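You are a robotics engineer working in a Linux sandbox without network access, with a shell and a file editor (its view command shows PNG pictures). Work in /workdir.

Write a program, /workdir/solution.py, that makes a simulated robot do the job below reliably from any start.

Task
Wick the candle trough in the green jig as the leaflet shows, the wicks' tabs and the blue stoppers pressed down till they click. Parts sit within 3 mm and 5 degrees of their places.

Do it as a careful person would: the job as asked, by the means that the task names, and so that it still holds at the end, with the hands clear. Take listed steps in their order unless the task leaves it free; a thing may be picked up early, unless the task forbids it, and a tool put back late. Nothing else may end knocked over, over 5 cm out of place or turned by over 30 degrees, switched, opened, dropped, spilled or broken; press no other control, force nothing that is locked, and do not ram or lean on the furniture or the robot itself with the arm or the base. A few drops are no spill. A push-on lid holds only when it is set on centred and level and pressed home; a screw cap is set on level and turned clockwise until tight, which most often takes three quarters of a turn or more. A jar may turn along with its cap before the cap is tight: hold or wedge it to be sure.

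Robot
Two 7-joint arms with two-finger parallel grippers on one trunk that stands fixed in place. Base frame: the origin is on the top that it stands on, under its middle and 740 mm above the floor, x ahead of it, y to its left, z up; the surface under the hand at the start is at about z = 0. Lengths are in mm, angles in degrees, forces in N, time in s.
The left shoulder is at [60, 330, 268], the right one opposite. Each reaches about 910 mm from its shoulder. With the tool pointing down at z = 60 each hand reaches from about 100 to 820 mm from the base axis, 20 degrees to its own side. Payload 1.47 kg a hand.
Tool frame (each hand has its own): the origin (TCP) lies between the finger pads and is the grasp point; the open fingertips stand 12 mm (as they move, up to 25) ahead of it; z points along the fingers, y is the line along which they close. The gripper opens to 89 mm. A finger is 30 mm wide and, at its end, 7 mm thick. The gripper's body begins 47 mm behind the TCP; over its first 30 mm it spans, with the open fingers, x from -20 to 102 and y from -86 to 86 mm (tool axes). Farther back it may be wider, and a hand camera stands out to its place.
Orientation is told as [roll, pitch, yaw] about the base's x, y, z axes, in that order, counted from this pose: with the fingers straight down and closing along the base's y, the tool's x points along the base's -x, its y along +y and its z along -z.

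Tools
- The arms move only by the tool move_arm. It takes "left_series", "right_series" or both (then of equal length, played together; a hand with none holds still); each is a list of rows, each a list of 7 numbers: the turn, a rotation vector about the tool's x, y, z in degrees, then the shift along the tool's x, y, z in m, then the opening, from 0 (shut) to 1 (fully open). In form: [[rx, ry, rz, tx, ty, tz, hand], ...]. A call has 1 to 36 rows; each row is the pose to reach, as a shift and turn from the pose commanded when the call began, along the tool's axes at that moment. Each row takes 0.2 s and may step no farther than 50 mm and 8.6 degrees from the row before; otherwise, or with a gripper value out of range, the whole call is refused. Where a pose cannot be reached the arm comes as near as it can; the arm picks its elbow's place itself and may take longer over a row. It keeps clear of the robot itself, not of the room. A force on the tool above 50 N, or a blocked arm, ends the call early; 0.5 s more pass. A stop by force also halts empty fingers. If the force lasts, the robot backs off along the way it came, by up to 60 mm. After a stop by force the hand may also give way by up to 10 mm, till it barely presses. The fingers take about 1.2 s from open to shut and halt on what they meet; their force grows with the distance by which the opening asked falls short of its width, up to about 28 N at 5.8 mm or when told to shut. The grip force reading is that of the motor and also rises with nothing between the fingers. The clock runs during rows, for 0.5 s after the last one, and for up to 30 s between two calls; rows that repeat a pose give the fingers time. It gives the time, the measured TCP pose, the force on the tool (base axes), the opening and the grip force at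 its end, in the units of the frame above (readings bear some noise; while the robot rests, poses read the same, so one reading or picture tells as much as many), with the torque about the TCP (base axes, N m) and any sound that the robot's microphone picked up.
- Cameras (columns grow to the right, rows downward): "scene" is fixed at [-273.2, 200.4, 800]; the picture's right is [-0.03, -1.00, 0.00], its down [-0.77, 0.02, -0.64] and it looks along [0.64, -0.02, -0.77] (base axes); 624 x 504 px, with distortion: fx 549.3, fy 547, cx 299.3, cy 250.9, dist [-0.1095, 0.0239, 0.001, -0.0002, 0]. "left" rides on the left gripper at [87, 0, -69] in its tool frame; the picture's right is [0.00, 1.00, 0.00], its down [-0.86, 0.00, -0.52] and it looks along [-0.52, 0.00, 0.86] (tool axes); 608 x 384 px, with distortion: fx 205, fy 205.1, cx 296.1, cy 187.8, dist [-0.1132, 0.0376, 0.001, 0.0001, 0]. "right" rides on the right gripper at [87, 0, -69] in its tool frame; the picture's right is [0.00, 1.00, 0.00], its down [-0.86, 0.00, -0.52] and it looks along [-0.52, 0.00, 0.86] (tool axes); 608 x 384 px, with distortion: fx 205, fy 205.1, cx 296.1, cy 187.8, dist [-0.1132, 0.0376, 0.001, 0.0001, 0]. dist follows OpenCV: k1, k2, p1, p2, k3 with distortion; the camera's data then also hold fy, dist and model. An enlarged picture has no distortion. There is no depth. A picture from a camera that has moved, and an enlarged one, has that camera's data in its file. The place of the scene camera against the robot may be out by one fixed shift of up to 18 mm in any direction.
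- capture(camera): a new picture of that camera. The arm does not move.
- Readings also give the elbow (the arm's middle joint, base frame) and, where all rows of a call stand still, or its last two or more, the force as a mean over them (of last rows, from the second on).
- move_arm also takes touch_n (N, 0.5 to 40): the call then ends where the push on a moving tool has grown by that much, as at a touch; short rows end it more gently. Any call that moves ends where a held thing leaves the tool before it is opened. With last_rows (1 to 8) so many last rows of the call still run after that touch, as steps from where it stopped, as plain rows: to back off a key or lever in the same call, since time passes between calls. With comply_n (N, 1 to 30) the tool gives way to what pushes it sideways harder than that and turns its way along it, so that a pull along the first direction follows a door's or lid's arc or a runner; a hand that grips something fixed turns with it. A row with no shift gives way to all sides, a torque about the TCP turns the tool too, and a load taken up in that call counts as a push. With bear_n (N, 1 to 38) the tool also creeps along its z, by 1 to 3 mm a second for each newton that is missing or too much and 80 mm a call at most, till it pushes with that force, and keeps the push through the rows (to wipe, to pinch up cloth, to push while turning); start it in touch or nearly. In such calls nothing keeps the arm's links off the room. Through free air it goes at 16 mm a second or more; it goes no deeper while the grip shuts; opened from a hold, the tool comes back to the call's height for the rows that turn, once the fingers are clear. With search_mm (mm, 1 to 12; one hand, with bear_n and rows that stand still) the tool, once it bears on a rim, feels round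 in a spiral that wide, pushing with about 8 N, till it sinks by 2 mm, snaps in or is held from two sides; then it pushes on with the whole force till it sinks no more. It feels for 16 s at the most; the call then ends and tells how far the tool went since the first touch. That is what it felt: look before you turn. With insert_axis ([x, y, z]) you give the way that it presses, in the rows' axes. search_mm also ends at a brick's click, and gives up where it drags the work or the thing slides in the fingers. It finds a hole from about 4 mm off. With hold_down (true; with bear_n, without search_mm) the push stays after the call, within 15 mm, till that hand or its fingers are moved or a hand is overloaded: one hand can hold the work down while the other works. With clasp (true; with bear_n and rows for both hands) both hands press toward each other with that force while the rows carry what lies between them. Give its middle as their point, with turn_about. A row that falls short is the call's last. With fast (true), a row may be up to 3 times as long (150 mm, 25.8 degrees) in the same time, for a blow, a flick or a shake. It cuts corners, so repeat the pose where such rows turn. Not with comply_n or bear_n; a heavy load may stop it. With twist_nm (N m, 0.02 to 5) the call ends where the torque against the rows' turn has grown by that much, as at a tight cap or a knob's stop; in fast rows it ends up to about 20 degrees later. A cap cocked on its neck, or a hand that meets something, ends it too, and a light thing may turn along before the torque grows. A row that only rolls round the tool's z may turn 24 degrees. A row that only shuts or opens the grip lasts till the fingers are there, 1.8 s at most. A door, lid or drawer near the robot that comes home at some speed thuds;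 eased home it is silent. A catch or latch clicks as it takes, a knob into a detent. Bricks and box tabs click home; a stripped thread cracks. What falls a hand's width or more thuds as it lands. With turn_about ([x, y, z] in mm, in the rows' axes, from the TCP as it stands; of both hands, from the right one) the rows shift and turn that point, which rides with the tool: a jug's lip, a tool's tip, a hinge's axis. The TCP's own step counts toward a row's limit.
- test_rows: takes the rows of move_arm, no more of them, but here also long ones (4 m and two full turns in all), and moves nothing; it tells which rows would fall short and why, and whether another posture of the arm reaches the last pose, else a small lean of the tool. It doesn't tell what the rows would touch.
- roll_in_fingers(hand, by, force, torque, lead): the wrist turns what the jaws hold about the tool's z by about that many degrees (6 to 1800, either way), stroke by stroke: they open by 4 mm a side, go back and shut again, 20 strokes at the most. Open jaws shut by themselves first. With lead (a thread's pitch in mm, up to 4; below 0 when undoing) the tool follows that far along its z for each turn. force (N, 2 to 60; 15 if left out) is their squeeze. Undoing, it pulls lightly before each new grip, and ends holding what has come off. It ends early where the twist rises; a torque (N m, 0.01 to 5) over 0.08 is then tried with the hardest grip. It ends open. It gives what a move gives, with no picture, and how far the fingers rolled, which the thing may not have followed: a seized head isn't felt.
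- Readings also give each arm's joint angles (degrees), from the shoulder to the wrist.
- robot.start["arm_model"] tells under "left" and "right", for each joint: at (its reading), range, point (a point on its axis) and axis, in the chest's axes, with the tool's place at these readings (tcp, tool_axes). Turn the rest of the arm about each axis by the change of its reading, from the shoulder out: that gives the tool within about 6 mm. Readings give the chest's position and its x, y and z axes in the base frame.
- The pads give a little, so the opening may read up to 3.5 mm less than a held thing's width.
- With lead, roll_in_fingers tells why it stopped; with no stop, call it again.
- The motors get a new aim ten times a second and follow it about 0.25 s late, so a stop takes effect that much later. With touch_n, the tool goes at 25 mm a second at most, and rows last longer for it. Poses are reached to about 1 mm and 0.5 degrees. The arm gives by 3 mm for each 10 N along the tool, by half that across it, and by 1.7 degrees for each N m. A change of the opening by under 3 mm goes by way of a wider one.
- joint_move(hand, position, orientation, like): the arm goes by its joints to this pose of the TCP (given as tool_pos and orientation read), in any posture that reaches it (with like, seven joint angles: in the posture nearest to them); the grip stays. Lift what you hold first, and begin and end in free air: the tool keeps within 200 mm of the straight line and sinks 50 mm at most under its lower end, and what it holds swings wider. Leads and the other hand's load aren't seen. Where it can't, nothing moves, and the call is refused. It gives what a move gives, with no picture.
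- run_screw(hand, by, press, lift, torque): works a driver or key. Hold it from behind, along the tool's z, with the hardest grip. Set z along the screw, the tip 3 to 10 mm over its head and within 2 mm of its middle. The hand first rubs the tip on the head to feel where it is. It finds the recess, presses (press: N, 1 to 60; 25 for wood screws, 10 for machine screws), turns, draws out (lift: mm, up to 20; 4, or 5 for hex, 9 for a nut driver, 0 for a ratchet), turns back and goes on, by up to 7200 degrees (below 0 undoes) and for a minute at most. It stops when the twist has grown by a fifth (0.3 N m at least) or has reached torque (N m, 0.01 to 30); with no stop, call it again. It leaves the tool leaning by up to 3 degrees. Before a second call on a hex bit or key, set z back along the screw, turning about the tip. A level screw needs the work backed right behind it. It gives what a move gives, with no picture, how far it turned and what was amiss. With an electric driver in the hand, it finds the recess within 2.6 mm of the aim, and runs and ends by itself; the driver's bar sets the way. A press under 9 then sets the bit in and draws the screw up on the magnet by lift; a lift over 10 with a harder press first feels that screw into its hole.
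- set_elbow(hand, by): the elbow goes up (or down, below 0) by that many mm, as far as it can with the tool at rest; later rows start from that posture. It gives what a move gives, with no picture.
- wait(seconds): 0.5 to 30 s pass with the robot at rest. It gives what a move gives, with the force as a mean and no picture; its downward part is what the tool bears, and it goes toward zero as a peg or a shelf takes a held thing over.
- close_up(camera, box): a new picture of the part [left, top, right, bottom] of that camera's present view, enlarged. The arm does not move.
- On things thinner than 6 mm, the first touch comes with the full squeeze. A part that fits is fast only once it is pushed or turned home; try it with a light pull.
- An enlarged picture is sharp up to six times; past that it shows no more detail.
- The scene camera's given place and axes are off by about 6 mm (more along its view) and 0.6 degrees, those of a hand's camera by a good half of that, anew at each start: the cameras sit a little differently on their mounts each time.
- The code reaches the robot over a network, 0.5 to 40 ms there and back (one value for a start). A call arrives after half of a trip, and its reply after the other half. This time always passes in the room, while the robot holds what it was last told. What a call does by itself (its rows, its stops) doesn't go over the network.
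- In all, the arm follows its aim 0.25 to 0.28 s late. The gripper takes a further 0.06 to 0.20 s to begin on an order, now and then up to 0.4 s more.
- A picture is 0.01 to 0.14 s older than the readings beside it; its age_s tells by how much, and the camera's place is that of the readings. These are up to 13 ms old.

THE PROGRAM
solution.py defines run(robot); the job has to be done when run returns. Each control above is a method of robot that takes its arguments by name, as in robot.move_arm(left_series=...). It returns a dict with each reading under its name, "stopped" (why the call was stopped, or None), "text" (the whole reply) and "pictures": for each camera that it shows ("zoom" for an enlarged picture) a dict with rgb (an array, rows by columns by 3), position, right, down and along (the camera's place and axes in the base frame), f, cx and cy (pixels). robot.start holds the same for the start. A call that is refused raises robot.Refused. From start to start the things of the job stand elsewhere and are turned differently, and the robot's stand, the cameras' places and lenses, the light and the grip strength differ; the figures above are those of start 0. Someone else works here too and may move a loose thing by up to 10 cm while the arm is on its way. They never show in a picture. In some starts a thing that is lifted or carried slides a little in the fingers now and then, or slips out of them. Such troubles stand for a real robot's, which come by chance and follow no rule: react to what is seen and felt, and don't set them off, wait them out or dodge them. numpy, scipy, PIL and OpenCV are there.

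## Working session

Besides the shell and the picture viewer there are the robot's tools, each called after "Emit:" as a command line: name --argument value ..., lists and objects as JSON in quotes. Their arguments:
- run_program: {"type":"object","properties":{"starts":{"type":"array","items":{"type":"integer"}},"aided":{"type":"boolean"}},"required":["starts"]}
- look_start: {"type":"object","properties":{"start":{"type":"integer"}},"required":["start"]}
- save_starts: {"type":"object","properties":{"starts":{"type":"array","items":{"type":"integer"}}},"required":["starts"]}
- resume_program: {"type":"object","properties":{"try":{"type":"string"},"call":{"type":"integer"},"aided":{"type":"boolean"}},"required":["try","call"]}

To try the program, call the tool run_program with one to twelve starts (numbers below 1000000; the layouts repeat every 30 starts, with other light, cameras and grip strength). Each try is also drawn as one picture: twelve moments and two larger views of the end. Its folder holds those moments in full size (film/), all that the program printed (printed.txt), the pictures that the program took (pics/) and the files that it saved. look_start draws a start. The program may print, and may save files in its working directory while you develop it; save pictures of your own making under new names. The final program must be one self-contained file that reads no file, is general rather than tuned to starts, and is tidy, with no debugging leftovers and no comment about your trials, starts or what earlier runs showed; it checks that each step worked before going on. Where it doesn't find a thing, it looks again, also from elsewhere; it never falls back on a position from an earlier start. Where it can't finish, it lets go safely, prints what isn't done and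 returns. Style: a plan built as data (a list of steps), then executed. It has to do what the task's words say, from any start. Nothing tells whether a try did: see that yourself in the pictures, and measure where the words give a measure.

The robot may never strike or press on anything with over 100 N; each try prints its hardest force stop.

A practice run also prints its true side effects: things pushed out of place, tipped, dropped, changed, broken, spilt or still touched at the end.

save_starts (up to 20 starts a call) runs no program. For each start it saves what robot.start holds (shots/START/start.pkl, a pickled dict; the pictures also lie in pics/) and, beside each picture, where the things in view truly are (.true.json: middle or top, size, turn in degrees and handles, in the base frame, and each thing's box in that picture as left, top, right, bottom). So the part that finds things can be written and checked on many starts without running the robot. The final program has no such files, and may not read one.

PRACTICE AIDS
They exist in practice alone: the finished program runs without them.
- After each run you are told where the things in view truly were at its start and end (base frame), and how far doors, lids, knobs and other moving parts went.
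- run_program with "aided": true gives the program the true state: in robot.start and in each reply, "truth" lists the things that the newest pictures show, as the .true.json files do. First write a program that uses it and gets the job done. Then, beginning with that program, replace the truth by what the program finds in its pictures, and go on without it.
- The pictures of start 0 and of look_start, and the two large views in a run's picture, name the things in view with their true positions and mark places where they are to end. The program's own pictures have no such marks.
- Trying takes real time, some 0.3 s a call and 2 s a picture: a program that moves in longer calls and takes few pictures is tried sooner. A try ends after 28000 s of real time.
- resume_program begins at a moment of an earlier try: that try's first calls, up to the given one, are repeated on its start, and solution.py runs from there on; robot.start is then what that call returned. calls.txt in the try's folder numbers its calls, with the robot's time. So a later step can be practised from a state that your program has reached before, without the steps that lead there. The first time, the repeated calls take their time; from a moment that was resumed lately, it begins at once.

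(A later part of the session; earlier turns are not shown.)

View /workdir/runs/050_start329/film.png

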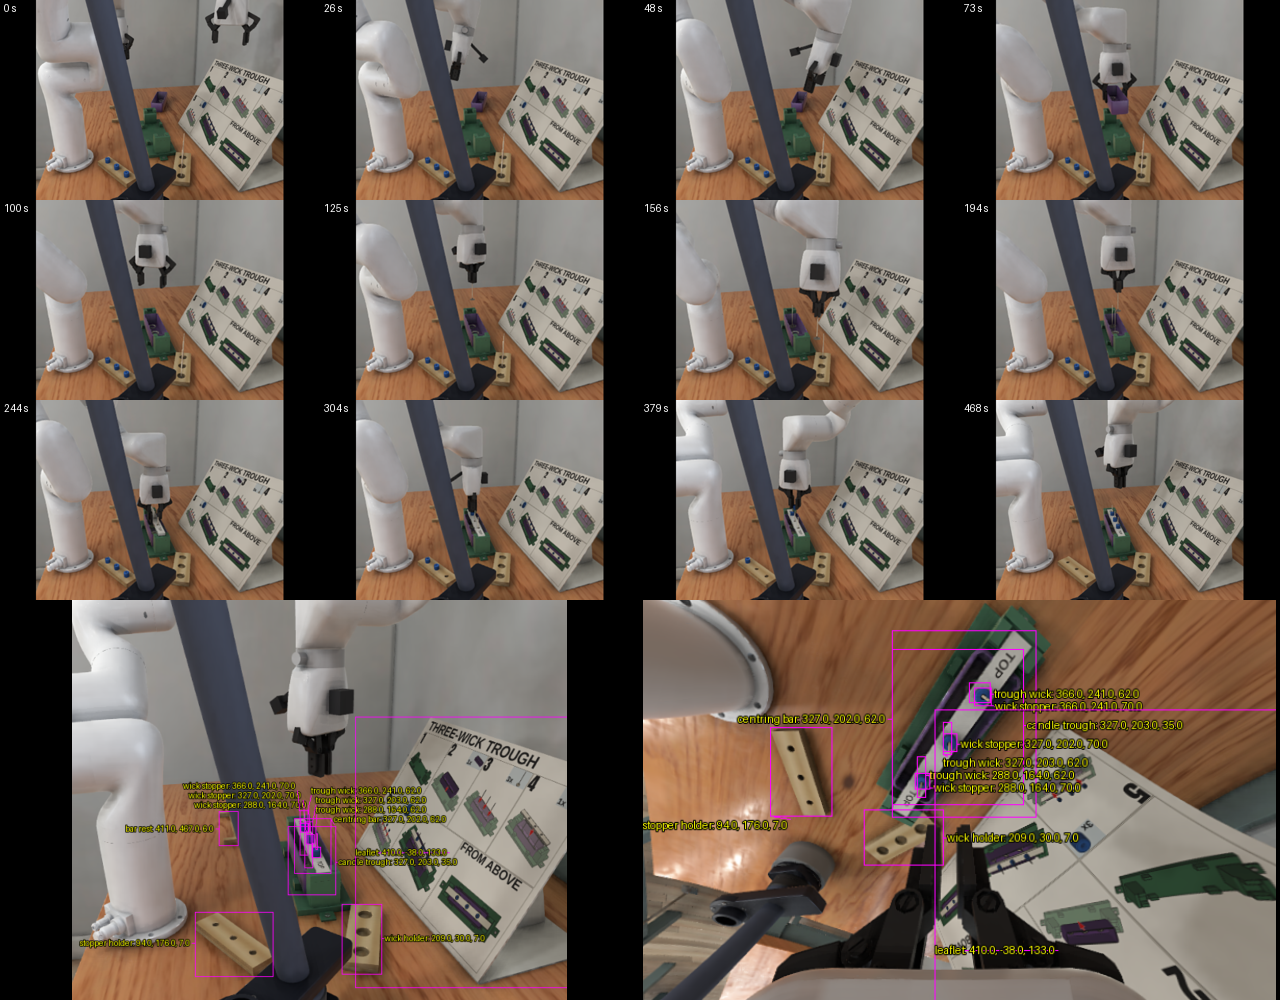

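Emit:
run_program --starts '[277,278,279,281,282,283,284,285,286,287,288,289]' --aided false

```text
start 277: the program ran to its end; ended at 1682 s after 1016 calls; force stops 0; side effects: none; picture: runs/051_start277/film.png
truly, at the start (base frame, mm): candle trough middle [431.0, 208.0, 23.0], turned -134.0 degrees; centring bar middle [256.0, 272.0, 16.0], turned -144.0 degrees; trough wick middle [111.0, -140.0, 51.0], turned -171.0 degrees; wick stopper middle [-65.0, -82.0, 18.0], turned -135.0 degrees; trough wick middle [66.0, -148.0, 51.0], turned -171.0 degrees; wick stopper middle [-99.0, -113.0, 18.0], turned -135.0 degrees; trough wick middle [22.0, -155.0, 51.0], turned -171.0 degrees; wick stopper middle [-132.0, -143.0, 18.0], turned -135.0 degrees; leaflet middle [429.0, -55.0, 133.0], turned -133.0 degrees; bar rest middle [248.0, 282.0, 6.0], turned -144.0 degrees; wick holder middle [66.0, -148.0, 7.0], turned -171.0 degrees
truly, at the end (base frame, mm): candle trough middle [186.0, 62.0, 35.0], turned -135.0 degrees; centring bar middle [186.0, 61.0, 62.0], turned -135.0 degrees; wick stopper middle [186.0, 61.0, 70.0], turned -144.0 degrees; trough wick middle [186.0, 62.0, 62.0], turned -134.0 degrees; wick stopper middle [225.0, 100.0, 70.0], turned 156.0 degrees; trough wick middle [225.0, 101.0, 62.0], turned 146.0 degrees; wick stopper middle [246.0, -188.0, 7.0], turned -67.0 degrees; bar rest middle [248.0, 282.0, 6.0], turned -144.0 degrees
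the wick left the fingers; trying again
the stopper left the fingers; trying again
the right hand did not get where it was sent (out of reach); trying again
a move of the left arm was refused: it found no way there; nothing moved; trying again
the stopper is not where it was; trying again
Stopped, as the stopper is nowhere to be seen. Not done: stopper

start 278: the program ran to its end; ended at 504 s after 387 calls; force stops 0; side effects: none; picture: runs/051_start278/film.png
truly, at the start (base frame, mm): candle trough middle [633.0, 340.0, 23.0], turned -111.0 degrees; centring bar middle [475.0, 478.0, 16.0], turned -123.0 degrees; trough wick middle [205.0, -33.0, 51.0], turned -165.0 degrees; wick stopper middle [139.0, 170.0, 18.0], turned -161.0 degrees; trough wick middle [162.0, -45.0, 51.0], turned -165.0 degrees; wick stopper middle [96.0, 157.0, 18.0], turned -161.0 degrees; trough wick middle [118.0, -56.0, 51.0], turned -165.0 degrees; wick stopper middle [53.0, 144.0, 18.0], turned -161.0 degrees; bar rest middle [464.0, 485.0, 6.0], turned -123.0 degrees; leaflet middle [621.0, 57.0, 133.0], turned -134.0 degrees; wick holder middle [162.0, -45.0, 7.0], turned -165.0 degrees
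truly, at the end (base frame, mm): candle trough middle [327.0, 203.0, 35.0], turned -135.0 degrees; centring bar middle [327.0, 203.0, 62.0], turned -135.0 degrees; trough wick middle [288.0, 164.0, 62.0], turned -135.0 degrees; wick stopper middle [288.0, 164.0, 70.0], turned -157.0 degrees; trough wick middle [327.0, 203.0, 62.0], turned -135.0 degrees; wick stopper middle [327.0, 203.0, 70.0], turned 168.0 degrees; trough wick middle [366.0, 241.0, 62.0], turned -105.0 degrees; wick stopper middle [366.0, 242.0, 70.0], turned -91.0 degrees; stopper holder middle [95.0, 158.0, 7.0], turned -163.0 degrees; leaflet middle [621.0, 57.0, 133.0], turned -134.0 degrees; wick holder middle [162.0, -43.0, 7.0], turned -165.0 degrees; bar rest middle [464.0, 485.0, 6.0], turned -123.0 degrees
The trough is wicked.

start 279: the program ran to its end; ended at 443 s after 337 calls; force stops 0; side effects: none; picture: runs/051_start279/film.png
truly, at the start (base frame, mm): candle trough middle [518.0, 281.0, 23.0], turned -128.0 degrees; centring bar middle [365.0, 459.0, 16.0], turned -152.0 degrees; trough wick middle [246.0, 41.0, 51.0], turned -161.0 degrees; wick stopper middle [169.0, 163.0, 18.0], turned -144.0 degrees; trough wick middle [203.0, 26.0, 51.0], turned -161.0 degrees; wick stopper middle [132.0, 138.0, 18.0], turned -144.0 degrees; trough wick middle [161.0, 11.0, 51.0], turned -161.0 degrees; wick stopper middle [94.0, 113.0, 18.0], turned -144.0 degrees; leaflet middle [524.0, -28.0, 133.0], turned -140.0 degrees; bar rest middle [359.0, 470.0, 6.0], turned -152.0 degrees; wick holder middle [203.0, 26.0, 7.0], turned -161.0 degrees; stopper holder middle [132.0, 138.0, 7.0], turned -146.0 degrees
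truly, at the end (base frame, mm): candle trough middle [327.0, 203.0, 35.0], turned -135.0 degrees; centring bar middle [327.0, 203.0, 62.0], turned -135.0 degrees; trough wick middle [288.0, 164.0, 62.0], turned -135.0 degrees; wick stopper middle [288.0, 164.0, 70.0], turned -105.0 degrees; trough wick middle [327.0, 203.0, 62.0], turned -135.0 degrees; wick stopper middle [327.0, 203.0, 70.0], turned -105.0 degrees; trough wick middle [366.0, 242.0, 62.0], turned -105.0 degrees; wick stopper middle [366.0, 242.0, 70.0], turned -77.0 degrees; stopper holder middle [132.0, 138.0, 7.0], turned -146.0 degrees; wick holder middle [203.0, 26.0, 7.0], turned -161.0 degrees; leaflet middle [524.0, -28.0, 133.0], turned -140.0 degrees; bar rest middle [359.0, 470.0, 6.0], turned -152.0 degrees
The trough is wicked.

start 281: the program ran to its end; ended at 458 s after 348 calls; force stops 0; side effects: none; picture: runs/051_start281/film.png
truly, at the start (base frame, mm): candle trough middle [537.0, 310.0, 23.0], turned -146.0 degrees; centring bar middle [353.0, 418.0, 16.0], turned -142.0 degrees; trough wick middle [237.0, -48.0, 51.0], turned -131.0 degrees; wick stopper middle [169.0, 131.0, 18.0], turned -99.0 degrees; trough wick middle [207.0, -81.0, 51.0], turned -131.0 degrees; wick stopper middle [160.0, 87.0, 18.0], turned -99.0 degrees; trough wick middle [177.0, -115.0, 51.0], turned -131.0 degrees; wick stopper middle [151.0, 43.0, 18.0], turned -99.0 degrees; wick holder middle [207.0, -81.0, 7.0], turned -131.0 degrees; leaflet middle [593.0, 56.0, 133.0], turned -137.0 degrees; stopper holder middle [160.0, 87.0, 7.0], turned -102.0 degrees; bar rest middle [344.0, 428.0, 6.0], turned -142.0 degrees
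truly, at the end (base frame, mm): candle trough middle [327.0, 203.0, 35.0], turned -135.0 degrees; centring bar middle [327.0, 203.0, 62.0], turned -135.0 degrees; trough wick middle [288.0, 164.0, 62.0], turned -105.0 degrees; wick stopper middle [288.0, 164.0, 70.0], turned -42.0 degrees; trough wick middle [327.0, 203.0, 62.0], turned -75.0 degrees; wick stopper middle [327.0, 203.0, 70.0], turned -71.0 degrees; trough wick middle [366.0, 241.0, 62.0], turned -75.0 degrees; wick stopper middle [366.0, 241.0, 70.0], turned -106.0 degrees; stopper holder middle [160.0, 87.0, 7.0], turned -101.0 degrees; bar rest middle [344.0, 428.0, 6.0], turned -142.0 degrees; leaflet middle [593.0, 56.0, 133.0], turned -137.0 degrees; wick holder middle [207.0, -81.0, 7.0], turned -131.0 degrees
the trough left the fingers; trying again
The trough is wicked.

start 282: the program ran to its end; ended at 517 s after 385 calls; force stops 0; side effects: none; picture: runs/051_start282/film.png
truly, at the start (base frame, mm): candle trough middle [539.0, 353.0, 23.0], turned -132.0 degrees; centring bar middle [456.0, 510.0, 16.0], turned -143.0 degrees; trough wick middle [255.0, -95.0, 51.0], turned -164.0 degrees; wick stopper middle [68.0, 162.0, 18.0], turned -164.0 degrees; trough wick middle [212.0, -107.0, 51.0], turned -164.0 degrees; wick stopper middle [25.0, 151.0, 18.0], turned -164.0 degrees; trough wick middle [168.0, -120.0, 51.0], turned -164.0 degrees; wick stopper middle [-19.0, 140.0, 18.0], turned -164.0 degrees; leaflet middle [564.0, 102.0, 133.0], turned -128.0 degrees; wick holder middle [212.0, -107.0, 7.0], turned -164.0 degrees; bar rest middle [449.0, 520.0, 6.0], turned -143.0 degrees
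truly, at the end (base frame, mm): candle trough middle [328.0, 203.0, 35.0], turned -135.0 degrees; centring bar middle [328.0, 203.0, 62.0], turned -135.0 degrees; trough wick middle [289.0, 164.0, 62.0], turned -135.0 degrees; wick stopper middle [289.0, 164.0, 70.0], turned -178.0 degrees; trough wick middle [328.0, 203.0, 62.0], turned -105.0 degrees; wick stopper middle [328.0, 203.0, 70.0], turned -75.0 degrees; trough wick middle [367.0, 242.0, 62.0], turned -105.0 degrees; wick stopper middle [367.0, 242.0, 70.0], turned -75.0 degrees; leaflet middle [564.0, 102.0, 133.0], turned -128.0 degrees; stopper holder middle [25.0, 151.0, 7.0], turned -166.0 degrees; wick holder middle [211.0, -107.0, 7.0], turned -164.0 degrees; bar rest middle [449.0, 520.0, 6.0], turned -143.0 degrees
The trough is wicked.

start 283: the program ran to its end; ended at 521 s after 386 calls; force stops 0; side effects: none; picture: runs/051_start283/film.png
truly, at the start (base frame, mm): candle trough middle [111.0, 80.0, 23.0], turned -61.0 degrees; centring bar middle [10.0, -139.0, 16.0], turned -41.0 degrees; trough wick middle [517.0, -329.0, 51.0], turned -53.0 degrees; wick stopper middle [414.0, -383.0, 18.0], turned -53.0 degrees; trough wick middle [544.0, -365.0, 51.0], turned -53.0 degrees; wick stopper middle [440.0, -420.0, 18.0], turned -53.0 degrees; trough wick middle [571.0, -401.0, 51.0], turned -53.0 degrees; wick stopper middle [466.0, -457.0, 18.0], turned -53.0 degrees; leaflet middle [489.0, -36.0, 133.0], turned -32.0 degrees; stopper holder middle [440.0, -420.0, 7.0], turned -55.0 degrees; wick holder middle [544.0, -365.0, 7.0], turned -53.0 degrees
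truly, at the end (base frame, mm): candle trough middle [293.0, -168.0, 35.0], turned 135.0 degrees; centring bar middle [292.0, -168.0, 62.0], turned -45.0 degrees; trough wick middle [254.0, -129.0, 62.0], turned -15.0 degrees; wick stopper middle [253.0, -129.0, 70.0], turned -5.0 degrees; trough wick middle [293.0, -168.0, 62.0], turned -16.0 degrees; wick stopper middle [292.0, -168.0, 70.0], turned 3.0 degrees; trough wick middle [331.0, -207.0, 62.0], turned -39.0 degrees; wick stopper middle [331.0, -207.0, 70.0], turned 10.0 degrees; leaflet middle [489.0, -36.0, 133.0], turned -32.0 degrees; stopper holder middle [441.0, -420.0, 7.0], turned -55.0 degrees; bar rest middle [2.0, -149.0, 6.0], turned -41.0 degrees; wick holder middle [544.0, -365.0, 7.0], turned -53.0 degrees
the wick left the fingers; trying again
The trough is wicked.

start 284: the program ran to its end; ended at 486 s after 377 calls; force stops 0; side effects: none; picture: runs/051_start284/film.png
truly, at the start (base frame, mm): candle trough middle [609.0, 293.0, 23.0], turned -84.0 degrees; centring bar middle [443.0, 513.0, 16.0], turned -139.0 degrees; trough wick middle [237.0, 38.0, 51.0], turned -148.0 degrees; trough wick middle [199.0, 14.0, 51.0], turned -148.0 degrees; leaflet middle [426.0, -3.0, 133.0], turned -131.0 degrees; bar rest middle [434.0, 523.0, 6.0], turned -139.0 degrees; wick holder middle [199.0, 14.0, 7.0], turned -148.0 degrees
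truly, at the end (base frame, mm): candle trough middle [327.0, 203.0, 35.0], turned -135.0 degrees; centring bar middle [327.0, 203.0, 62.0], turned -135.0 degrees; trough wick middle [288.0, 164.0, 62.0], turned -135.0 degrees; wick stopper middle [288.0, 164.0, 70.0], turned -163.0 degrees; trough wick middle [327.0, 203.0, 62.0], turned -105.0 degrees; wick stopper middle [327.0, 203.0, 70.0], turned -152.0 degrees; trough wick middle [365.0, 242.0, 62.0], turned -105.0 degrees; wick stopper middle [366.0, 242.0, 70.0], turned 114.0 degrees; leaflet middle [426.0, -3.0, 133.0], turned -131.0 degrees; wick holder middle [199.0, 15.0, 7.0], turned -149.0 degrees; stopper holder middle [92.0, 107.0, 7.0], turned -141.0 degrees
The trough is wicked.

start 285: the program ran to its end; ended at 539 s after 425 calls; force stops 0; side effects: none; picture: runs/051_start285/film.png
truly, at the start (base frame, mm): candle trough middle [539.0, 342.0, 23.0], turned -128.0 degrees; centring bar middle [464.0, 491.0, 16.0], turned -120.0 degrees; trough wick middle [341.0, 36.0, 51.0], turned -142.0 degrees; wick stopper middle [186.0, 199.0, 18.0], turned -143.0 degrees; trough wick middle [306.0, 9.0, 51.0], turned -142.0 degrees; wick stopper middle [148.0, 173.0, 18.0], turned -143.0 degrees; trough wick middle [270.0, -19.0, 51.0], turned -142.0 degrees; wick stopper middle [111.0, 148.0, 18.0], turned -143.0 degrees; leaflet middle [551.0, -20.0, 133.0], turned -129.0 degrees; wick holder middle [306.0, 9.0, 7.0], turned -142.0 degrees; bar rest middle [452.0, 498.0, 6.0], turned -120.0 degrees; stopper holder middle [148.0, 173.0, 7.0], turned -145.0 degrees
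truly, at the end (base frame, mm): candle trough middle [328.0, 203.0, 35.0], turned -135.0 degrees; centring bar middle [328.0, 202.0, 62.0], turned -135.0 degrees; trough wick middle [289.0, 164.0, 62.0], turned -135.0 degrees; wick stopper middle [289.0, 164.0, 70.0], turned -105.0 degrees; trough wick middle [328.0, 203.0, 62.0], turned -105.0 degrees; wick stopper middle [328.0, 202.0, 70.0], turned -154.0 degrees; trough wick middle [367.0, 241.0, 62.0], turned -105.0 degrees; wick stopper middle [367.0, 241.0, 70.0], turned 154.0 degrees; wick holder middle [305.0, 9.0, 7.0], turned -142.0 degrees; stopper holder middle [147.0, 173.0, 7.0], turned -145.0 degrees; leaflet middle [551.0, -20.0, 133.0], turned -129.0 degrees; bar rest middle [452.0, 498.0, 6.0], turned -120.0 degrees
The trough is wicked.

start 286: the program ran to its end; ended at 894 s after 630 calls; force stops 0; side effects: none; picture: runs/051_start286/film.png
truly, at the start (base frame, mm): candle trough middle [460.0, 275.0, 23.0], turned -140.0 degrees; centring bar middle [389.0, 429.0, 16.0], turned -140.0 degrees; trough wick middle [136.0, -97.0, 51.0], turned -143.0 degrees; wick stopper middle [-5.0, 112.0, 18.0], turned -136.0 degrees; trough wick middle [100.0, -124.0, 51.0], turned -143.0 degrees; wick stopper middle [-38.0, 82.0, 18.0], turned -136.0 degrees; trough wick middle [64.0, -151.0, 51.0], turned -143.0 degrees; wick stopper middle [-72.0, 52.0, 18.0], turned -136.0 degrees; leaflet middle [469.0, -37.0, 133.0], turned -146.0 degrees; wick holder middle [100.0, -124.0, 7.0], turned -143.0 degrees; bar rest middle [381.0, 439.0, 6.0], turned -140.0 degrees
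truly, at the end (base frame, mm): candle trough middle [257.0, 133.0, 35.0], turned -135.0 degrees; centring bar middle [256.0, 132.0, 62.0], turned -135.0 degrees; trough wick middle [218.0, 94.0, 62.0], turned -135.0 degrees; wick stopper middle [256.0, 132.0, 70.0], turned 178.0 degrees; trough wick middle [257.0, 133.0, 62.0], turned -105.0 degrees; wick stopper middle [295.0, 171.0, 70.0], turned -179.0 degrees; trough wick middle [295.0, 172.0, 62.0], turned -75.0 degrees; wick stopper middle [218.0, 93.0, 70.0], turned 173.0 degrees; leaflet middle [469.0, -37.0, 133.0], turned -146.0 degrees; wick holder middle [100.0, -123.0, 7.0], turned -143.0 degrees; bar rest middle [381.0, 439.0, 6.0], turned -140.0 degrees; stopper holder middle [-38.0, 82.0, 7.0], turned -138.0 degrees
a stopper is not in its place; trying again
the fingers met something on the way to the stopper; trying again
the fingers met something on the way to the stopper; trying again
the fingers met something on the way to the stopper; trying again
The trough is wicked.

start 287: the program ran to its end; ended at 473 s after 353 calls; force stops 0; side effects: none; picture: runs/051_start287/film.png
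truly, at the start (base frame, mm): candle trough middle [339.0, 321.0, 23.0], turned -79.0 degrees; centring bar middle [185.0, 419.0, 16.0], turned -93.0 degrees; trough wick middle [214.0, -141.0, 51.0], turned -55.0 degrees; wick stopper middle [37.0, -110.0, 18.0], turned -72.0 degrees; trough wick middle [240.0, -178.0, 51.0], turned -55.0 degrees; wick stopper middle [49.0, -153.0, 18.0], turned -72.0 degrees; trough wick middle [266.0, -214.0, 51.0], turned -55.0 degrees; wick stopper middle [62.0, -197.0, 18.0], turned -72.0 degrees; leaflet middle [516.0, 49.0, 133.0], turned -86.0 degrees; wick holder middle [240.0, -178.0, 7.0], turned -55.0 degrees
truly, at the end (base frame, mm): candle trough middle [188.0, 76.0, 35.0], turned -90.0 degrees; centring bar middle [188.0, 75.0, 62.0], turned 90.0 degrees; trough wick middle [188.0, 21.0, 62.0], turned -60.0 degrees; wick stopper middle [188.0, 20.0, 70.0], turned -34.0 degrees; trough wick middle [188.0, 76.0, 62.0], turned -30.0 degrees; wick stopper middle [188.0, 75.0, 70.0], turned -16.0 degrees; trough wick middle [188.0, 131.0, 62.0], turned -30.0 degrees; wick stopper middle [188.0, 130.0, 70.0], turned -103.0 degrees; leaflet middle [516.0, 49.0, 133.0], turned -86.0 degrees; wick holder middle [240.0, -177.0, 7.0], turned -55.0 degrees; stopper holder middle [49.0, -153.0, 7.0], turned -74.0 degrees; bar rest middle [172.0, 420.0, 6.0], turned -93.0 degrees
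The trough is wicked.

start 288: the program ran to its end; ended at 493 s after 377 calls; force stops 0; side effects: none; picture: runs/051_start288/film.png
truly, at the start (base frame, mm): candle trough middle [256.0, 507.0, 23.0], turned -77.0 degrees; centring bar middle [83.0, 509.0, 16.0], turned -63.0 degrees; trough wick middle [214.0, -97.0, 51.0], turned -84.0 degrees; wick stopper middle [114.0, 38.0, 18.0], turned -88.0 degrees; trough wick middle [219.0, -141.0, 51.0], turned -84.0 degrees; wick stopper middle [114.0, -7.0, 18.0], turned -88.0 degrees; trough wick middle [223.0, -186.0, 51.0], turned -84.0 degrees; wick stopper middle [113.0, -52.0, 18.0], turned -88.0 degrees; leaflet middle [466.0, 100.0, 133.0], turned -73.0 degrees; wick holder middle [219.0, -141.0, 7.0], turned -84.0 degrees; stopper holder middle [114.0, -7.0, 7.0], turned -91.0 degrees
truly, at the end (base frame, mm): candle trough middle [189.0, 175.0, 35.0], turned 90.0 degrees; centring bar middle [188.0, 175.0, 62.0], turned 90.0 degrees; trough wick middle [188.0, 120.0, 62.0], turned -90.0 degrees; wick stopper middle [188.0, 120.0, 70.0], turned -87.0 degrees; trough wick middle [189.0, 175.0, 62.0], turned -60.0 degrees; wick stopper middle [188.0, 175.0, 70.0], turned -109.0 degrees; trough wick middle [189.0, 230.0, 62.0], turned 180.0 degrees; wick stopper middle [188.0, 230.0, 70.0], turned -88.0 degrees; stopper holder middle [113.0, -8.0, 7.0], turned -91.0 degrees; leaflet middle [466.0, 100.0, 133.0], turned -73.0 degrees; wick holder middle [219.0, -141.0, 7.0], turned -84.0 degrees; bar rest middle [71.0, 503.0, 6.0], turned -63.0 degrees
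The trough is wicked.

start 289: the program ran to its end; ended at 452 s after 342 calls; force stops 0; side effects: none; picture: runs/051_start289/film.png
truly, at the start (base frame, mm): candle trough middle [552.0, 368.0, 23.0], turned -121.0 degrees; centring bar middle [447.0, 527.0, 16.0], turned -117.0 degrees; trough wick middle [249.0, 24.0, 51.0], turned -147.0 degrees; wick stopper middle [105.0, 145.0, 18.0], turned -115.0 degrees; trough wick middle [211.0, -1.0, 51.0], turned -147.0 degrees; wick stopper middle [84.0, 105.0, 18.0], turned -115.0 degrees; trough wick middle [173.0, -26.0, 51.0], turned -147.0 degrees; wick stopper middle [63.0, 65.0, 18.0], turned -115.0 degrees; leaflet middle [532.0, 36.0, 133.0], turned -121.0 degrees; bar rest middle [435.0, 533.0, 6.0], turned -117.0 degrees; wick holder middle [211.0, -1.0, 7.0], turned -147.0 degrees
truly, at the end (base frame, mm): candle trough middle [327.0, 203.0, 35.0], turned -135.0 degrees; centring bar middle [327.0, 203.0, 62.0], turned -135.0 degrees; trough wick middle [288.0, 164.0, 62.0], turned -135.0 degrees; wick stopper middle [288.0, 164.0, 70.0], turned -102.0 degrees; trough wick middle [327.0, 203.0, 62.0], turned -105.0 degrees; wick stopper middle [327.0, 203.0, 70.0], turned -88.0 degrees; trough wick middle [366.0, 242.0, 62.0], turned -105.0 degrees; wick stopper middle [366.0, 242.0, 70.0], turned 32.0 degrees; leaflet middle [532.0, 36.0, 133.0], turned -121.0 degrees; wick holder middle [211.0, -1.0, 7.0], turned -147.0 degrees; stopper holder middle [84.0, 105.0, 7.0], turned -118.0 degrees; bar rest middle [435.0, 533.0, 6.0], turned -117.0 degrees
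The trough is wicked.
```

View /workdir/runs/051_start277/film.png

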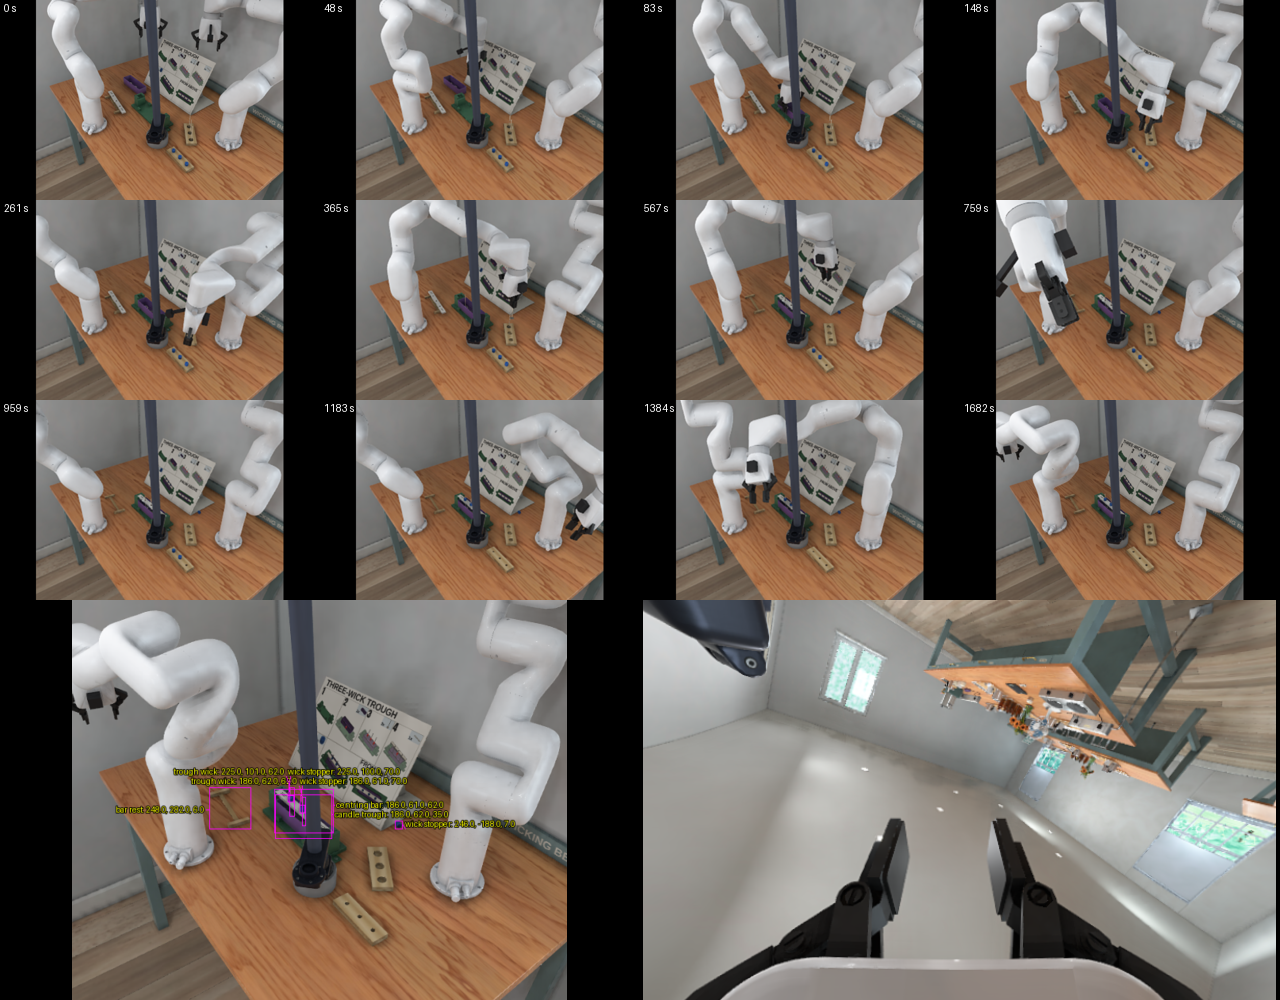

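```bash
cd /workdir && cat dev/lab.py; ls runs/051_start277/pics | wc -l; ls runs/051_start277/pics | grep png | tr '\n' ' ' | head -c 6000; echo; cat dev/debug.py | head -120
```

```text
import sys
from PIL import Image, ImageDraw
import glob
run, out, cols = sys.argv[1], sys.argv[2], int(sys.argv[3])
files=[glob.glob(f'runs/{run}/pics/{int(n):03d}_*.png')[0] for n in sys.argv[4:]]
w=1500//cols; h=int(w*0.66)
M=Image.new('RGB',(w*cols,h*((len(files)+cols-1)//cols)))
for k,f in enumerate(files):
    i=Image.open(f).convert('RGB'); i.thumbnail((w,h),Image.LANCZOS); ImageDraw.Draw(i).text((3,3),f.split('/')[-1],fill=(255,255,0)); M.paste(i,((k%cols)*w,(k//cols)*h))
M.save(out)
364
000_left.png 000_right.png 000_scene.png 003_left.png 006_right.png 009_left.png 012_right.png 021_left.png 024_left.png 028_left.png 032_left.png 035_left.png 040_left.png 047_zoom.png 051_left.png 055_left.png 060_left.png 065_left.png 078_left.png 081_left.png 092_zoom.png 095_zoom.png 099_left.png 1002_left.png 1011_right.png 1014_right.png 1022_left.png 1025_left.png 1029_left.png 1034_left.png 1038_left.png 1041_left.png 1045_left.png 1050_left.png 1053_left.png 1056_left.png 1060_zoom.png 1063_left.png 1067_left.png 106_left.png 1070_left.png 1075_left.png 1078_left.png 112_zoom.png 116_left.png 120_left.png 124_zoom.png 135_zoom.png 151_right.png 157_zoom.png 160_right.png 164_right.png 167_right.png 170_zoom.png 179_zoom.png 182_zoom.png 187_zoom.png 190_zoom.png 194_right.png 199_right.png 202_right.png 207_right.png 211_zoom.png 214_zoom.png 218_zoom.png 221_zoom.png 227_zoom.png 230_zoom.png 233_zoom.png 241_zoom.png 261_zoom.png 264_zoom.png 267_zoom.png 274_zoom.png 297_zoom.png 300_zoom.png 303_zoom.png 310_zoom.png 337_right.png 340_right.png 343_right.png 348_right.png 353_right.png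 369_right.png 372_right.png 379_zoom.png 382_zoom.png 386_zoom.png 398_right.png 401_right.png 407_right.png 411_right.png 420_left.png 423_left.png 429_left.png 433_left.png 439_right.png 442_right.png 447_right.png 450_right.png 457_left.png 461_left.png 464_left.png 469_left.png 478_right.png 483_right.png 494_left.png 498_left.png 508_left.png 516_left.png 520_left.png 531_left.png 540_left.png 554_left.png 571_zoom.png 583_zoom.png 586_zoom.png 608_zoom.png 611_zoom.png 614_zoom.png 628_zoom.png 674_zoom.png 677_zoom.png 681_zoom.png 690_zoom.png 716_zoom.png 721_right.png 727_zoom.png 730_right.png 734_right.png 737_right.png 740_right.png 745_right.png 749_right.png 752_right.png 756_right.png 759_right.png 763_right.png 773_right.png 776_right.png 787_right.png 790_right.png 794_right.png 797_right.png 801_right.png 804_right.png 813_left.png 817_left.png 822_left.png 826_left.png 836_left.png 840_left.png 844_left.png 852_right.png 856_right.png 859_right.png 872_right.png 877_zoom.png 882_zoom.png 886_right.png 889_zoom.png 893_zoom.png 897_zoom.png 900_zoom.png 912_right.png 917_right.png 922_right.png 927_right.png 936_right.png 942_right.png 946_right.png 949_right.png 952_right.png 956_zoom.png 959_zoom.png 964_zoom.png 969_zoom.png 974_right.png 978_right.png 991_left.png 995_left.png 998_left.png 


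# ======== development wrapper (not part of the solution)
import time as _time, pickle as _pickle, traceback as _tb, builtins as _b
np.set_printoptions(suppress=True, precision=2, linewidth=200)
_log = open('log.txt', 'w'); _T0 = _time.time(); _N = [0, 0]; _TRUTH = [[]]
def _say(*a):
    _b.print('%4.0f' % (_time.time() - _T0), *a, file=_log, flush=True)
def print(*a):
    _b.print(*a); _say('##', *a)
def _show(T): return '%s y%.1f l%.1f' % (T[:3, 3], yaw_of(T), lean_of(T))
def _draw(view, shape, place, hiding=()):
    im = np.ascontiguousarray(np.clip(view.rgb, 0, 255).astype('u1')[:, :, ::-1])
    pts, nrm, found, st = find_edges(view, place, shape, view.sight(hiding), 0.6, False)
    if len(pts):
        px = view.project(moved(place, pts))[0]; e = abs(((px - found) * nrm).sum(1))
        for a, s, x in zip(px, st, e): cv2.circle(im, tuple((a * 16).astype(int).tolist()), 10, (0, 255, 0) if s > .2 and x < 1.5 else (0, 0, 255), -1, 16, 4)
    return im
_fit = fit
def fit(shape, guess, views, play=FLAT, reach=12.0, hiding=(), pivot=None, calibrate=False):
    place, match = _fit(shape, guess, views, play, reach, hiding, pivot, calibrate)
    name = ([k for k, v in SHAPES.items() if v is shape or v[0] is shape[0] or v[-1] is shape[0]] or ['other'])[0]
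    _N[1] += 1
    _pickle.dump(dict(name=name, shape=shape, guess=guess, views=[v.number for v in views], play=play, reach=reach, hiding=hiding, pivot=pivot, place=place, fix=[v.eye.fix for v in views]), open('f%03d.pkl' % _N[1], 'wb'))
    for k, v in enumerate(views[:6]): cv2.imwrite('f%03d_%d.jpg' % (_N[1], k), _draw(v, shape, place, hiding), [1, 88])
    ref = inv(pivot) if pivot is not None else np.eye(4)
    _say('  fit%03d' % _N[1], name, 'q%.2f' % match, _show(ref @ place), 'd', (ref @ place - ref @ guess)[:3, 3], ('CAL %s %s' % (views[0].eye.fix[:3, 3], turn_of(views[0].eye.fix)) if calibrate else ''))
    if play is SLIDING: _say('## slid?', name, (ref @ place - ref @ guess)[:3, 3], 'q%.2f' % match)
    return place, match
_vinit = View.__init__
def _view_init(self, picture, eye, mount, robot_parts=()):
    _vinit(self, picture, eye, mount, robot_parts)
    _N[0] += 1; self.number = _N[0]
    _pickle.dump((dict(picture, mount=mount, rgb=cv2.imencode('.png', picture['rgb'])[1]), eye.cast, eye.fix, [np.asarray(p, 'f4') for p in robot_parts]), open('v%03d.pkl' % _N[0], 'wb'))
View.__init__ = _view_init
class _Spy:
    def __init__(s, robot): s._r = robot; s.start = robot.start; s.Refused = robot.Refused; s.n = 0
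    def __getattr__(s, name):
        def call(**kw):
            s.n += 1
            try: r = getattr(s._r, name)(**kw)
            except s.Refused as e:
                _say(s.n, name, 'REFUSED', e); raise
            if 'truth' in r: _TRUTH[0] = r['truth']
            if 'pop' in r['text']: _say('## POP at call', s.n)
            if name in ('move_arm', 'joint_move'):
                h = kw.get('hand') or ('left' if 'left_series' in kw else 'right')
                extra = [l for l in r['text'].split('\n') if not l.startswith(('left_', 'right_', 'chest', 'time_s', 'left joints', 'right joints', 'stopped'))]
                _say(s.n, name[:5], h[0], 't%.0f' % r['time_s'], r[h + '_tool_pos'], np.round(r[h + '_orientation']).astype(int), 'F', r[h + '_force'], 'w', r[h + '_gripper_width'],
                     ('q %s dq %.0f' % (np.round(r[h + '_joint angles']).astype(int), abs(np.array(kw['like']) - r[h + '_joint angles']).max()) if 'like' in kw else 'n%d' % len(kw[h + '_series'])),
                     'touch %s' % kw['touch_n'] if 'touch_n' in kw else '', 'STOP ' + r['stopped'][:40] if r['stopped'] else '', ' '.join(extra)[:150])
            elif name == 'test_rows' and 'fall short' in ' '.join(r): _say(s.n, name, r['text'][:300])
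            return r
        return call
def _mark(cell, step):
    things = [dict(vars(t), holder=cell.things.index(t.holder) if t.holder else None, kind=None, shape=None, step=PLAN.index(t.step) if t.step else None) for t in cell.things]
    hands = [dict(aim=h.aim, opening=h.opening, load=cell.things.index(h.load) if h.load else None, eye=vars(h.eye)) for h in cell.hands]
    snap = dict(things=things, hands=hands, walls=cell.walls, bench=cell.bench, half=cell.half, bare=cell.bare, sounds=cell.sounds, step=PLAN.index(step),
                active=cell.hands.index(cell.active) if cell.active else None, truth=_TRUTH[0],
                start=cell.robot.start)
    _pickle.dump(snap, open('s%03d.pkl' % cell.robot.n, 'wb'))
def _restore(robot, snap):
    now, robot.start = robot.start, snap['start']; cell = Cell(robot)
    cell.walls, cell.bench, cell.half, cell.sounds = snap['walls'], snap['bench'], snap['half'], snap['sounds']
    cell.bare = snap['bare'] if 'bare' in snap else cell.bench_top(30)
    cell.things = [Thing(t['name'], t['place']) for t in snap['things']]
    for t, d in zip(cell.things, snap['things']):
        vars(t).update({k: v for k, v in d.items() if k not in ('kind', 'shape')}, holder=None if d['holder'] is None else cell.things[d['holder']], step=None if d.get('step') is None else PLAN[d['step']])
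    for h, d in zip(cell.hands, snap['hands']):
        h.aim, h.opening, h.load = d['aim'], d['opening'], None if d['load'] is None else cell.things[d['load']]; vars(h.eye).update(d['eye']); h.note(now)
    cell.active = cell.hands[snap['active'] or 0]
    return cell
_look_round = look_round
def look_round(cell, middle, span):
    views = _look_round(cell, middle, span); seen = {}
    _pickle.dump(dict(views=[v.number for v in views], middle=middle, span=span, truth=_TRUTH[0], bench=cell.bench, half=cell.half, things=[(t.name, t.place, t.state) for t in cell.things]), open('h%03d.pkl' % cell.robot.n, 'wb'))
    _say('## look_round h%03d' % cell.robot.n, middle, span, len(views))
    return views
_RESUME = None
_run = run
def run(robot):
    spy = _Spy(robot)
    try:
        if _RESUME:
            import base64, zlib
            spy.n, snap = _RESUME[0], _pickle.loads(zlib.decompress(base64.b64decode(_RESUME[1])))
            _go_on(_restore(spy, snap), snap['step'])
        else: _run(spy)
    except Exception:
        print(_tb.format_exc()[-500:])
    print('real time %.0f' % (_time.time() - _T0))
def _go_on(cell, k):
    for step in PLAN[k:]: carry_out(cell, step)
_find_stray = find_stray
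def find_stray(cell, thing, views, middle, span):
    found = _find_stray(cell, thing, views, middle, span)
    c = moved(thing.place, (0, 0, 45 if thing.name == 'wick' else 4))
    T = [t for t in _TRUTH[0] if t['name'] == ('trough wick' if thing.name == 'wick' else 'wick stopper')]
    _say('## stray', thing.name, found, thing.state, c, 'lean %.0f' % lean_of(thing.place), 'truth', min([t['centre'] for t in T], key=lambda p: norm(p - c), default=None))
    return found
_choose = choose
def choose(cell, thing, holds, aims, barred):
    r = _choose(cell, thing, holds, aims, barred)
    if r: _say("## STEP", thing.name, thing.state, r[0], "lean %.0f" % lean_of(r[3][0]), 'n', len(r[3]), 'open', r[2].kind.opening)
    return r
_STEP = [None]; _carry_out = carry_out; _back_off = back_off
def carry_out(cell, step):
    _STEP[0] = step; _mark(cell, step); _carry_out(cell, step)
def back_off(cell):
    _back_off(cell); _mark(cell, _STEP[0] or PLAN[0])
```

```bash
cd /workdir && python dev/lab.py 051_start277 v/a.png 4 674 677 681 690 716 721 727 730 734 737 740 745 749 752 756 759 && python dev/lab.py 051_start277 v/b.png 4 763 773 776 787 790 794 797 801 804 813 817 822 826 836 840 844; sed -n 660,760p runs/051_start277/calls.txt | tr '\n' ';'; cat runs/051_start277/printed.txt; ls runs/051_start277/pics/*.json | head -3; cat runs/051_start277/pics/730_right.json
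```

```text
660 1112.5 s close_up;661 1113.9 s move_arm;662 1115.2 s move_arm;663 1116.9 s joint_move;664 1118.4 s wait;665 1118.4 s capture;666 1120.8 s joint_move;667 1123.0 s joint_move;668 1124.2 s joint_move;669 1125.7 s wait;670 1125.7 s close_up;671 1127.2 s joint_move;672 1128.7 s wait;673 1128.7 s capture;674 1130.2 s joint_move;675 1132.6 s joint_move;676 1134.1 s wait;677 1134.1 s capture;678 1135.7 s joint_move;679 1137.2 s wait;680 1137.2 s capture;681 1138.6 s joint_move;682 1140.1 s wait;683 1140.1 s capture;684 1142.2 s joint_move;685 1143.7 s joint_move;686 1145.3 s joint_move;687 1146.8 s wait;688 1146.8 s capture;689 1147.8 s joint_move;690 1149.2 s joint_move;691 1150.7 s wait;692 1150.7 s capture;693 1152.8 s joint_move;694 1154.3 s wait;695 1154.3 s capture;696 1156.0 s joint_move;697 1157.8 s joint_move;698 1159.3 s wait;699 1159.3 s capture;700 1160.6 s joint_move;701 1162.1 s wait;702 1162.1 s capture;703 1164.0 s joint_move;704 1165.8 s joint_move;705 1167.3 s wait;706 1167.3 s capture;707 1172.3 s joint_move;708 1173.8 s joint_move;709 1175.2 s joint_move;710 1176.7 s joint_move;711 1178.1 s joint_move;712 1179.5 s joint_move;713 1181.1 s joint_move;714 1182.6 s wait;715 1182.6 s capture;716 1185.0 s joint_move;717 1186.5 s wait;718 1186.5 s capture;719 1189.6 s joint_move;720 1191.0 s joint_move;721 1192.4 s joint_move;722 1193.8 s joint_move;723 1195.1 s joint_move;724 1196.5 s joint_move;725 1197.9 s joint_move;726 1199.2 s joint_move;727 1200.4 s joint_move;728 1201.9 s wait;729 1201.9 s capture;730 1203.5 s joint_move;731 1205.0 s wait;732 1205.0 s capture;733 1207.7 s joint_move;734 1208.9 s joint_move;735 1210.4 s wait;736 1210.4 s capture;737 1212.1 s joint_move;738 1213.6 s wait;739 1213.6 s capture;740 1216.3 s joint_move;741 1218.9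 s joint_move;742 1220.4 s wait;743 1220.4 s capture;744 1221.8 s joint_move;745 1223.3 s wait;746 1223.3 s capture;747 1225.3 s joint_move;748 1226.7 s joint_move;749 1228.1 s joint_move;750 1230.5 s joint_move;751 1232.7 s joint_move;752 1234.1 s joint_move;753 1235.6 s joint_move;754 1237.1 s wait;755 1237.1 s capture;756 1240.2 s joint_move;757 1243.2 s joint_move;758 1244.7 s wait;759 1244.7 s capture;760 1246.3 s joint_move;the wick left the fingers; trying again
the stopper left the fingers; trying again
the right hand did not get where it was sent (out of reach); trying again
a move of the left arm was refused: it found no way there; nothing moved; trying again
the stopper is not where it was; trying again
Stopped, as the stopper is nowhere to be seen. Not done: stopper
runs/051_start277/pics/000_left.json
runs/051_start277/pics/000_right.json
runs/051_start277/pics/000_scene.json
{"position": [-2.4, -46.7, 231.7], "right": [0.576, -0.8174, 0.0011], "down": [-0.5991, -0.4213, 0.6808], "along": [-0.5561, -0.3929, -0.7324], "f": 205.0, "cx": 296.1, "cy": 187.8, "fy": 205.1, "dist": [-0.1132, 0.0376, 0.001, 0.0001, 0], "model": "radial", "age_s": 0.11}
```

View /workdir/v/a.png

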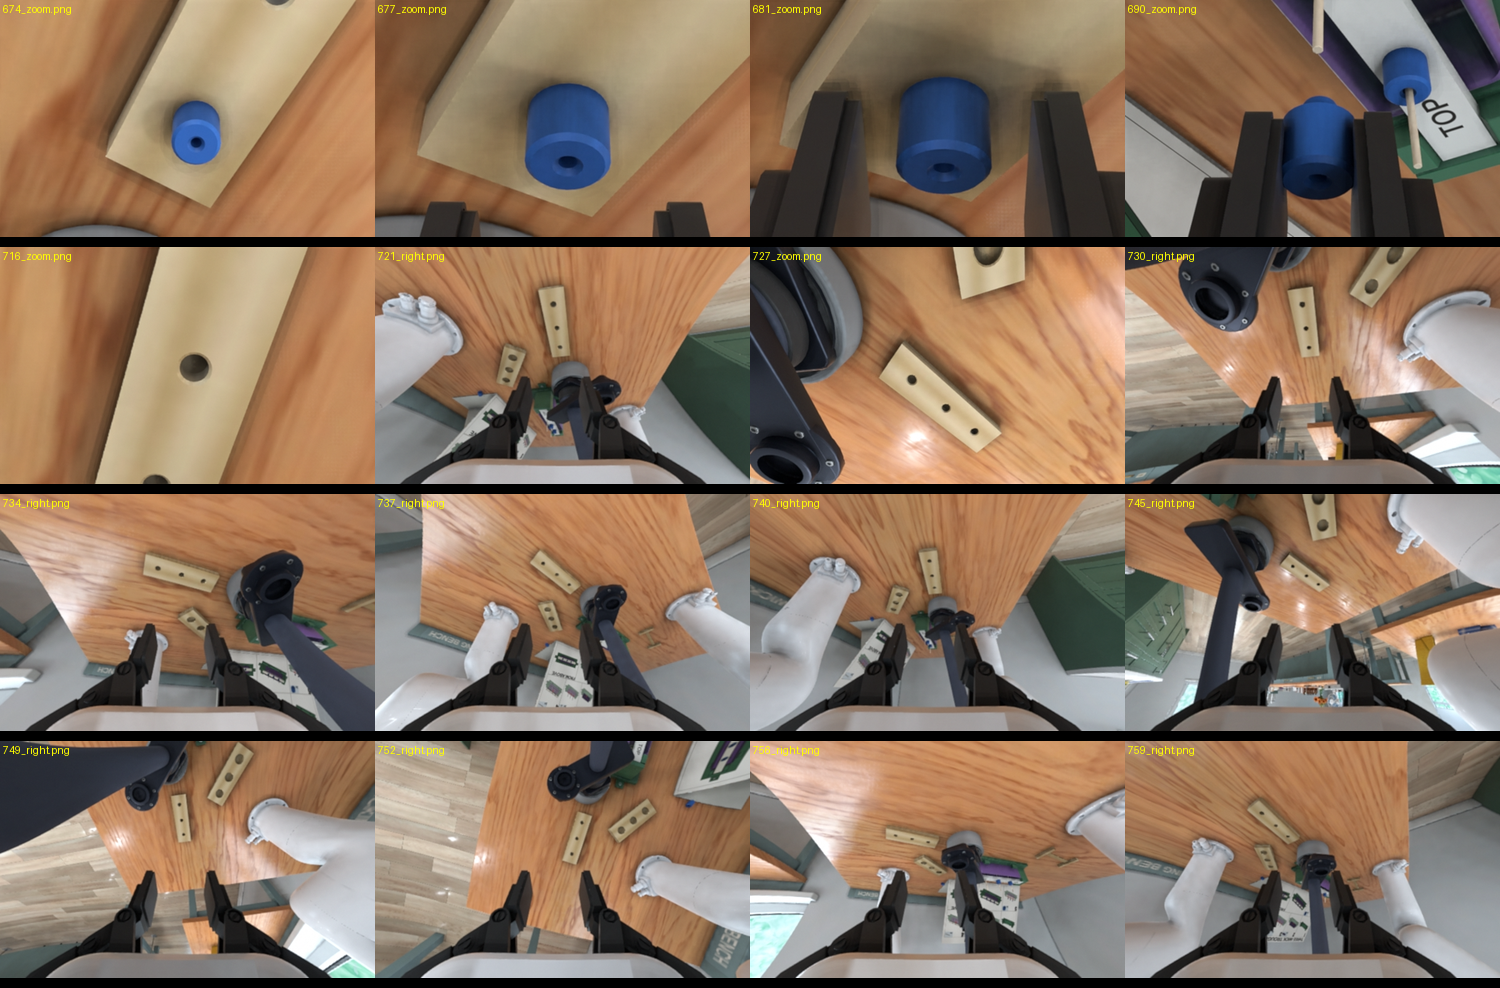

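```bash
cd /workdir && python dev/lab.py 051_start277 v/a.png 5 379 382 386 398 401 407 411 420 423 429 433 439 442 447 450 457 461 464 469 478 483 494 498 508 516 520 531 540 554 571
```

```text
(no output)
```

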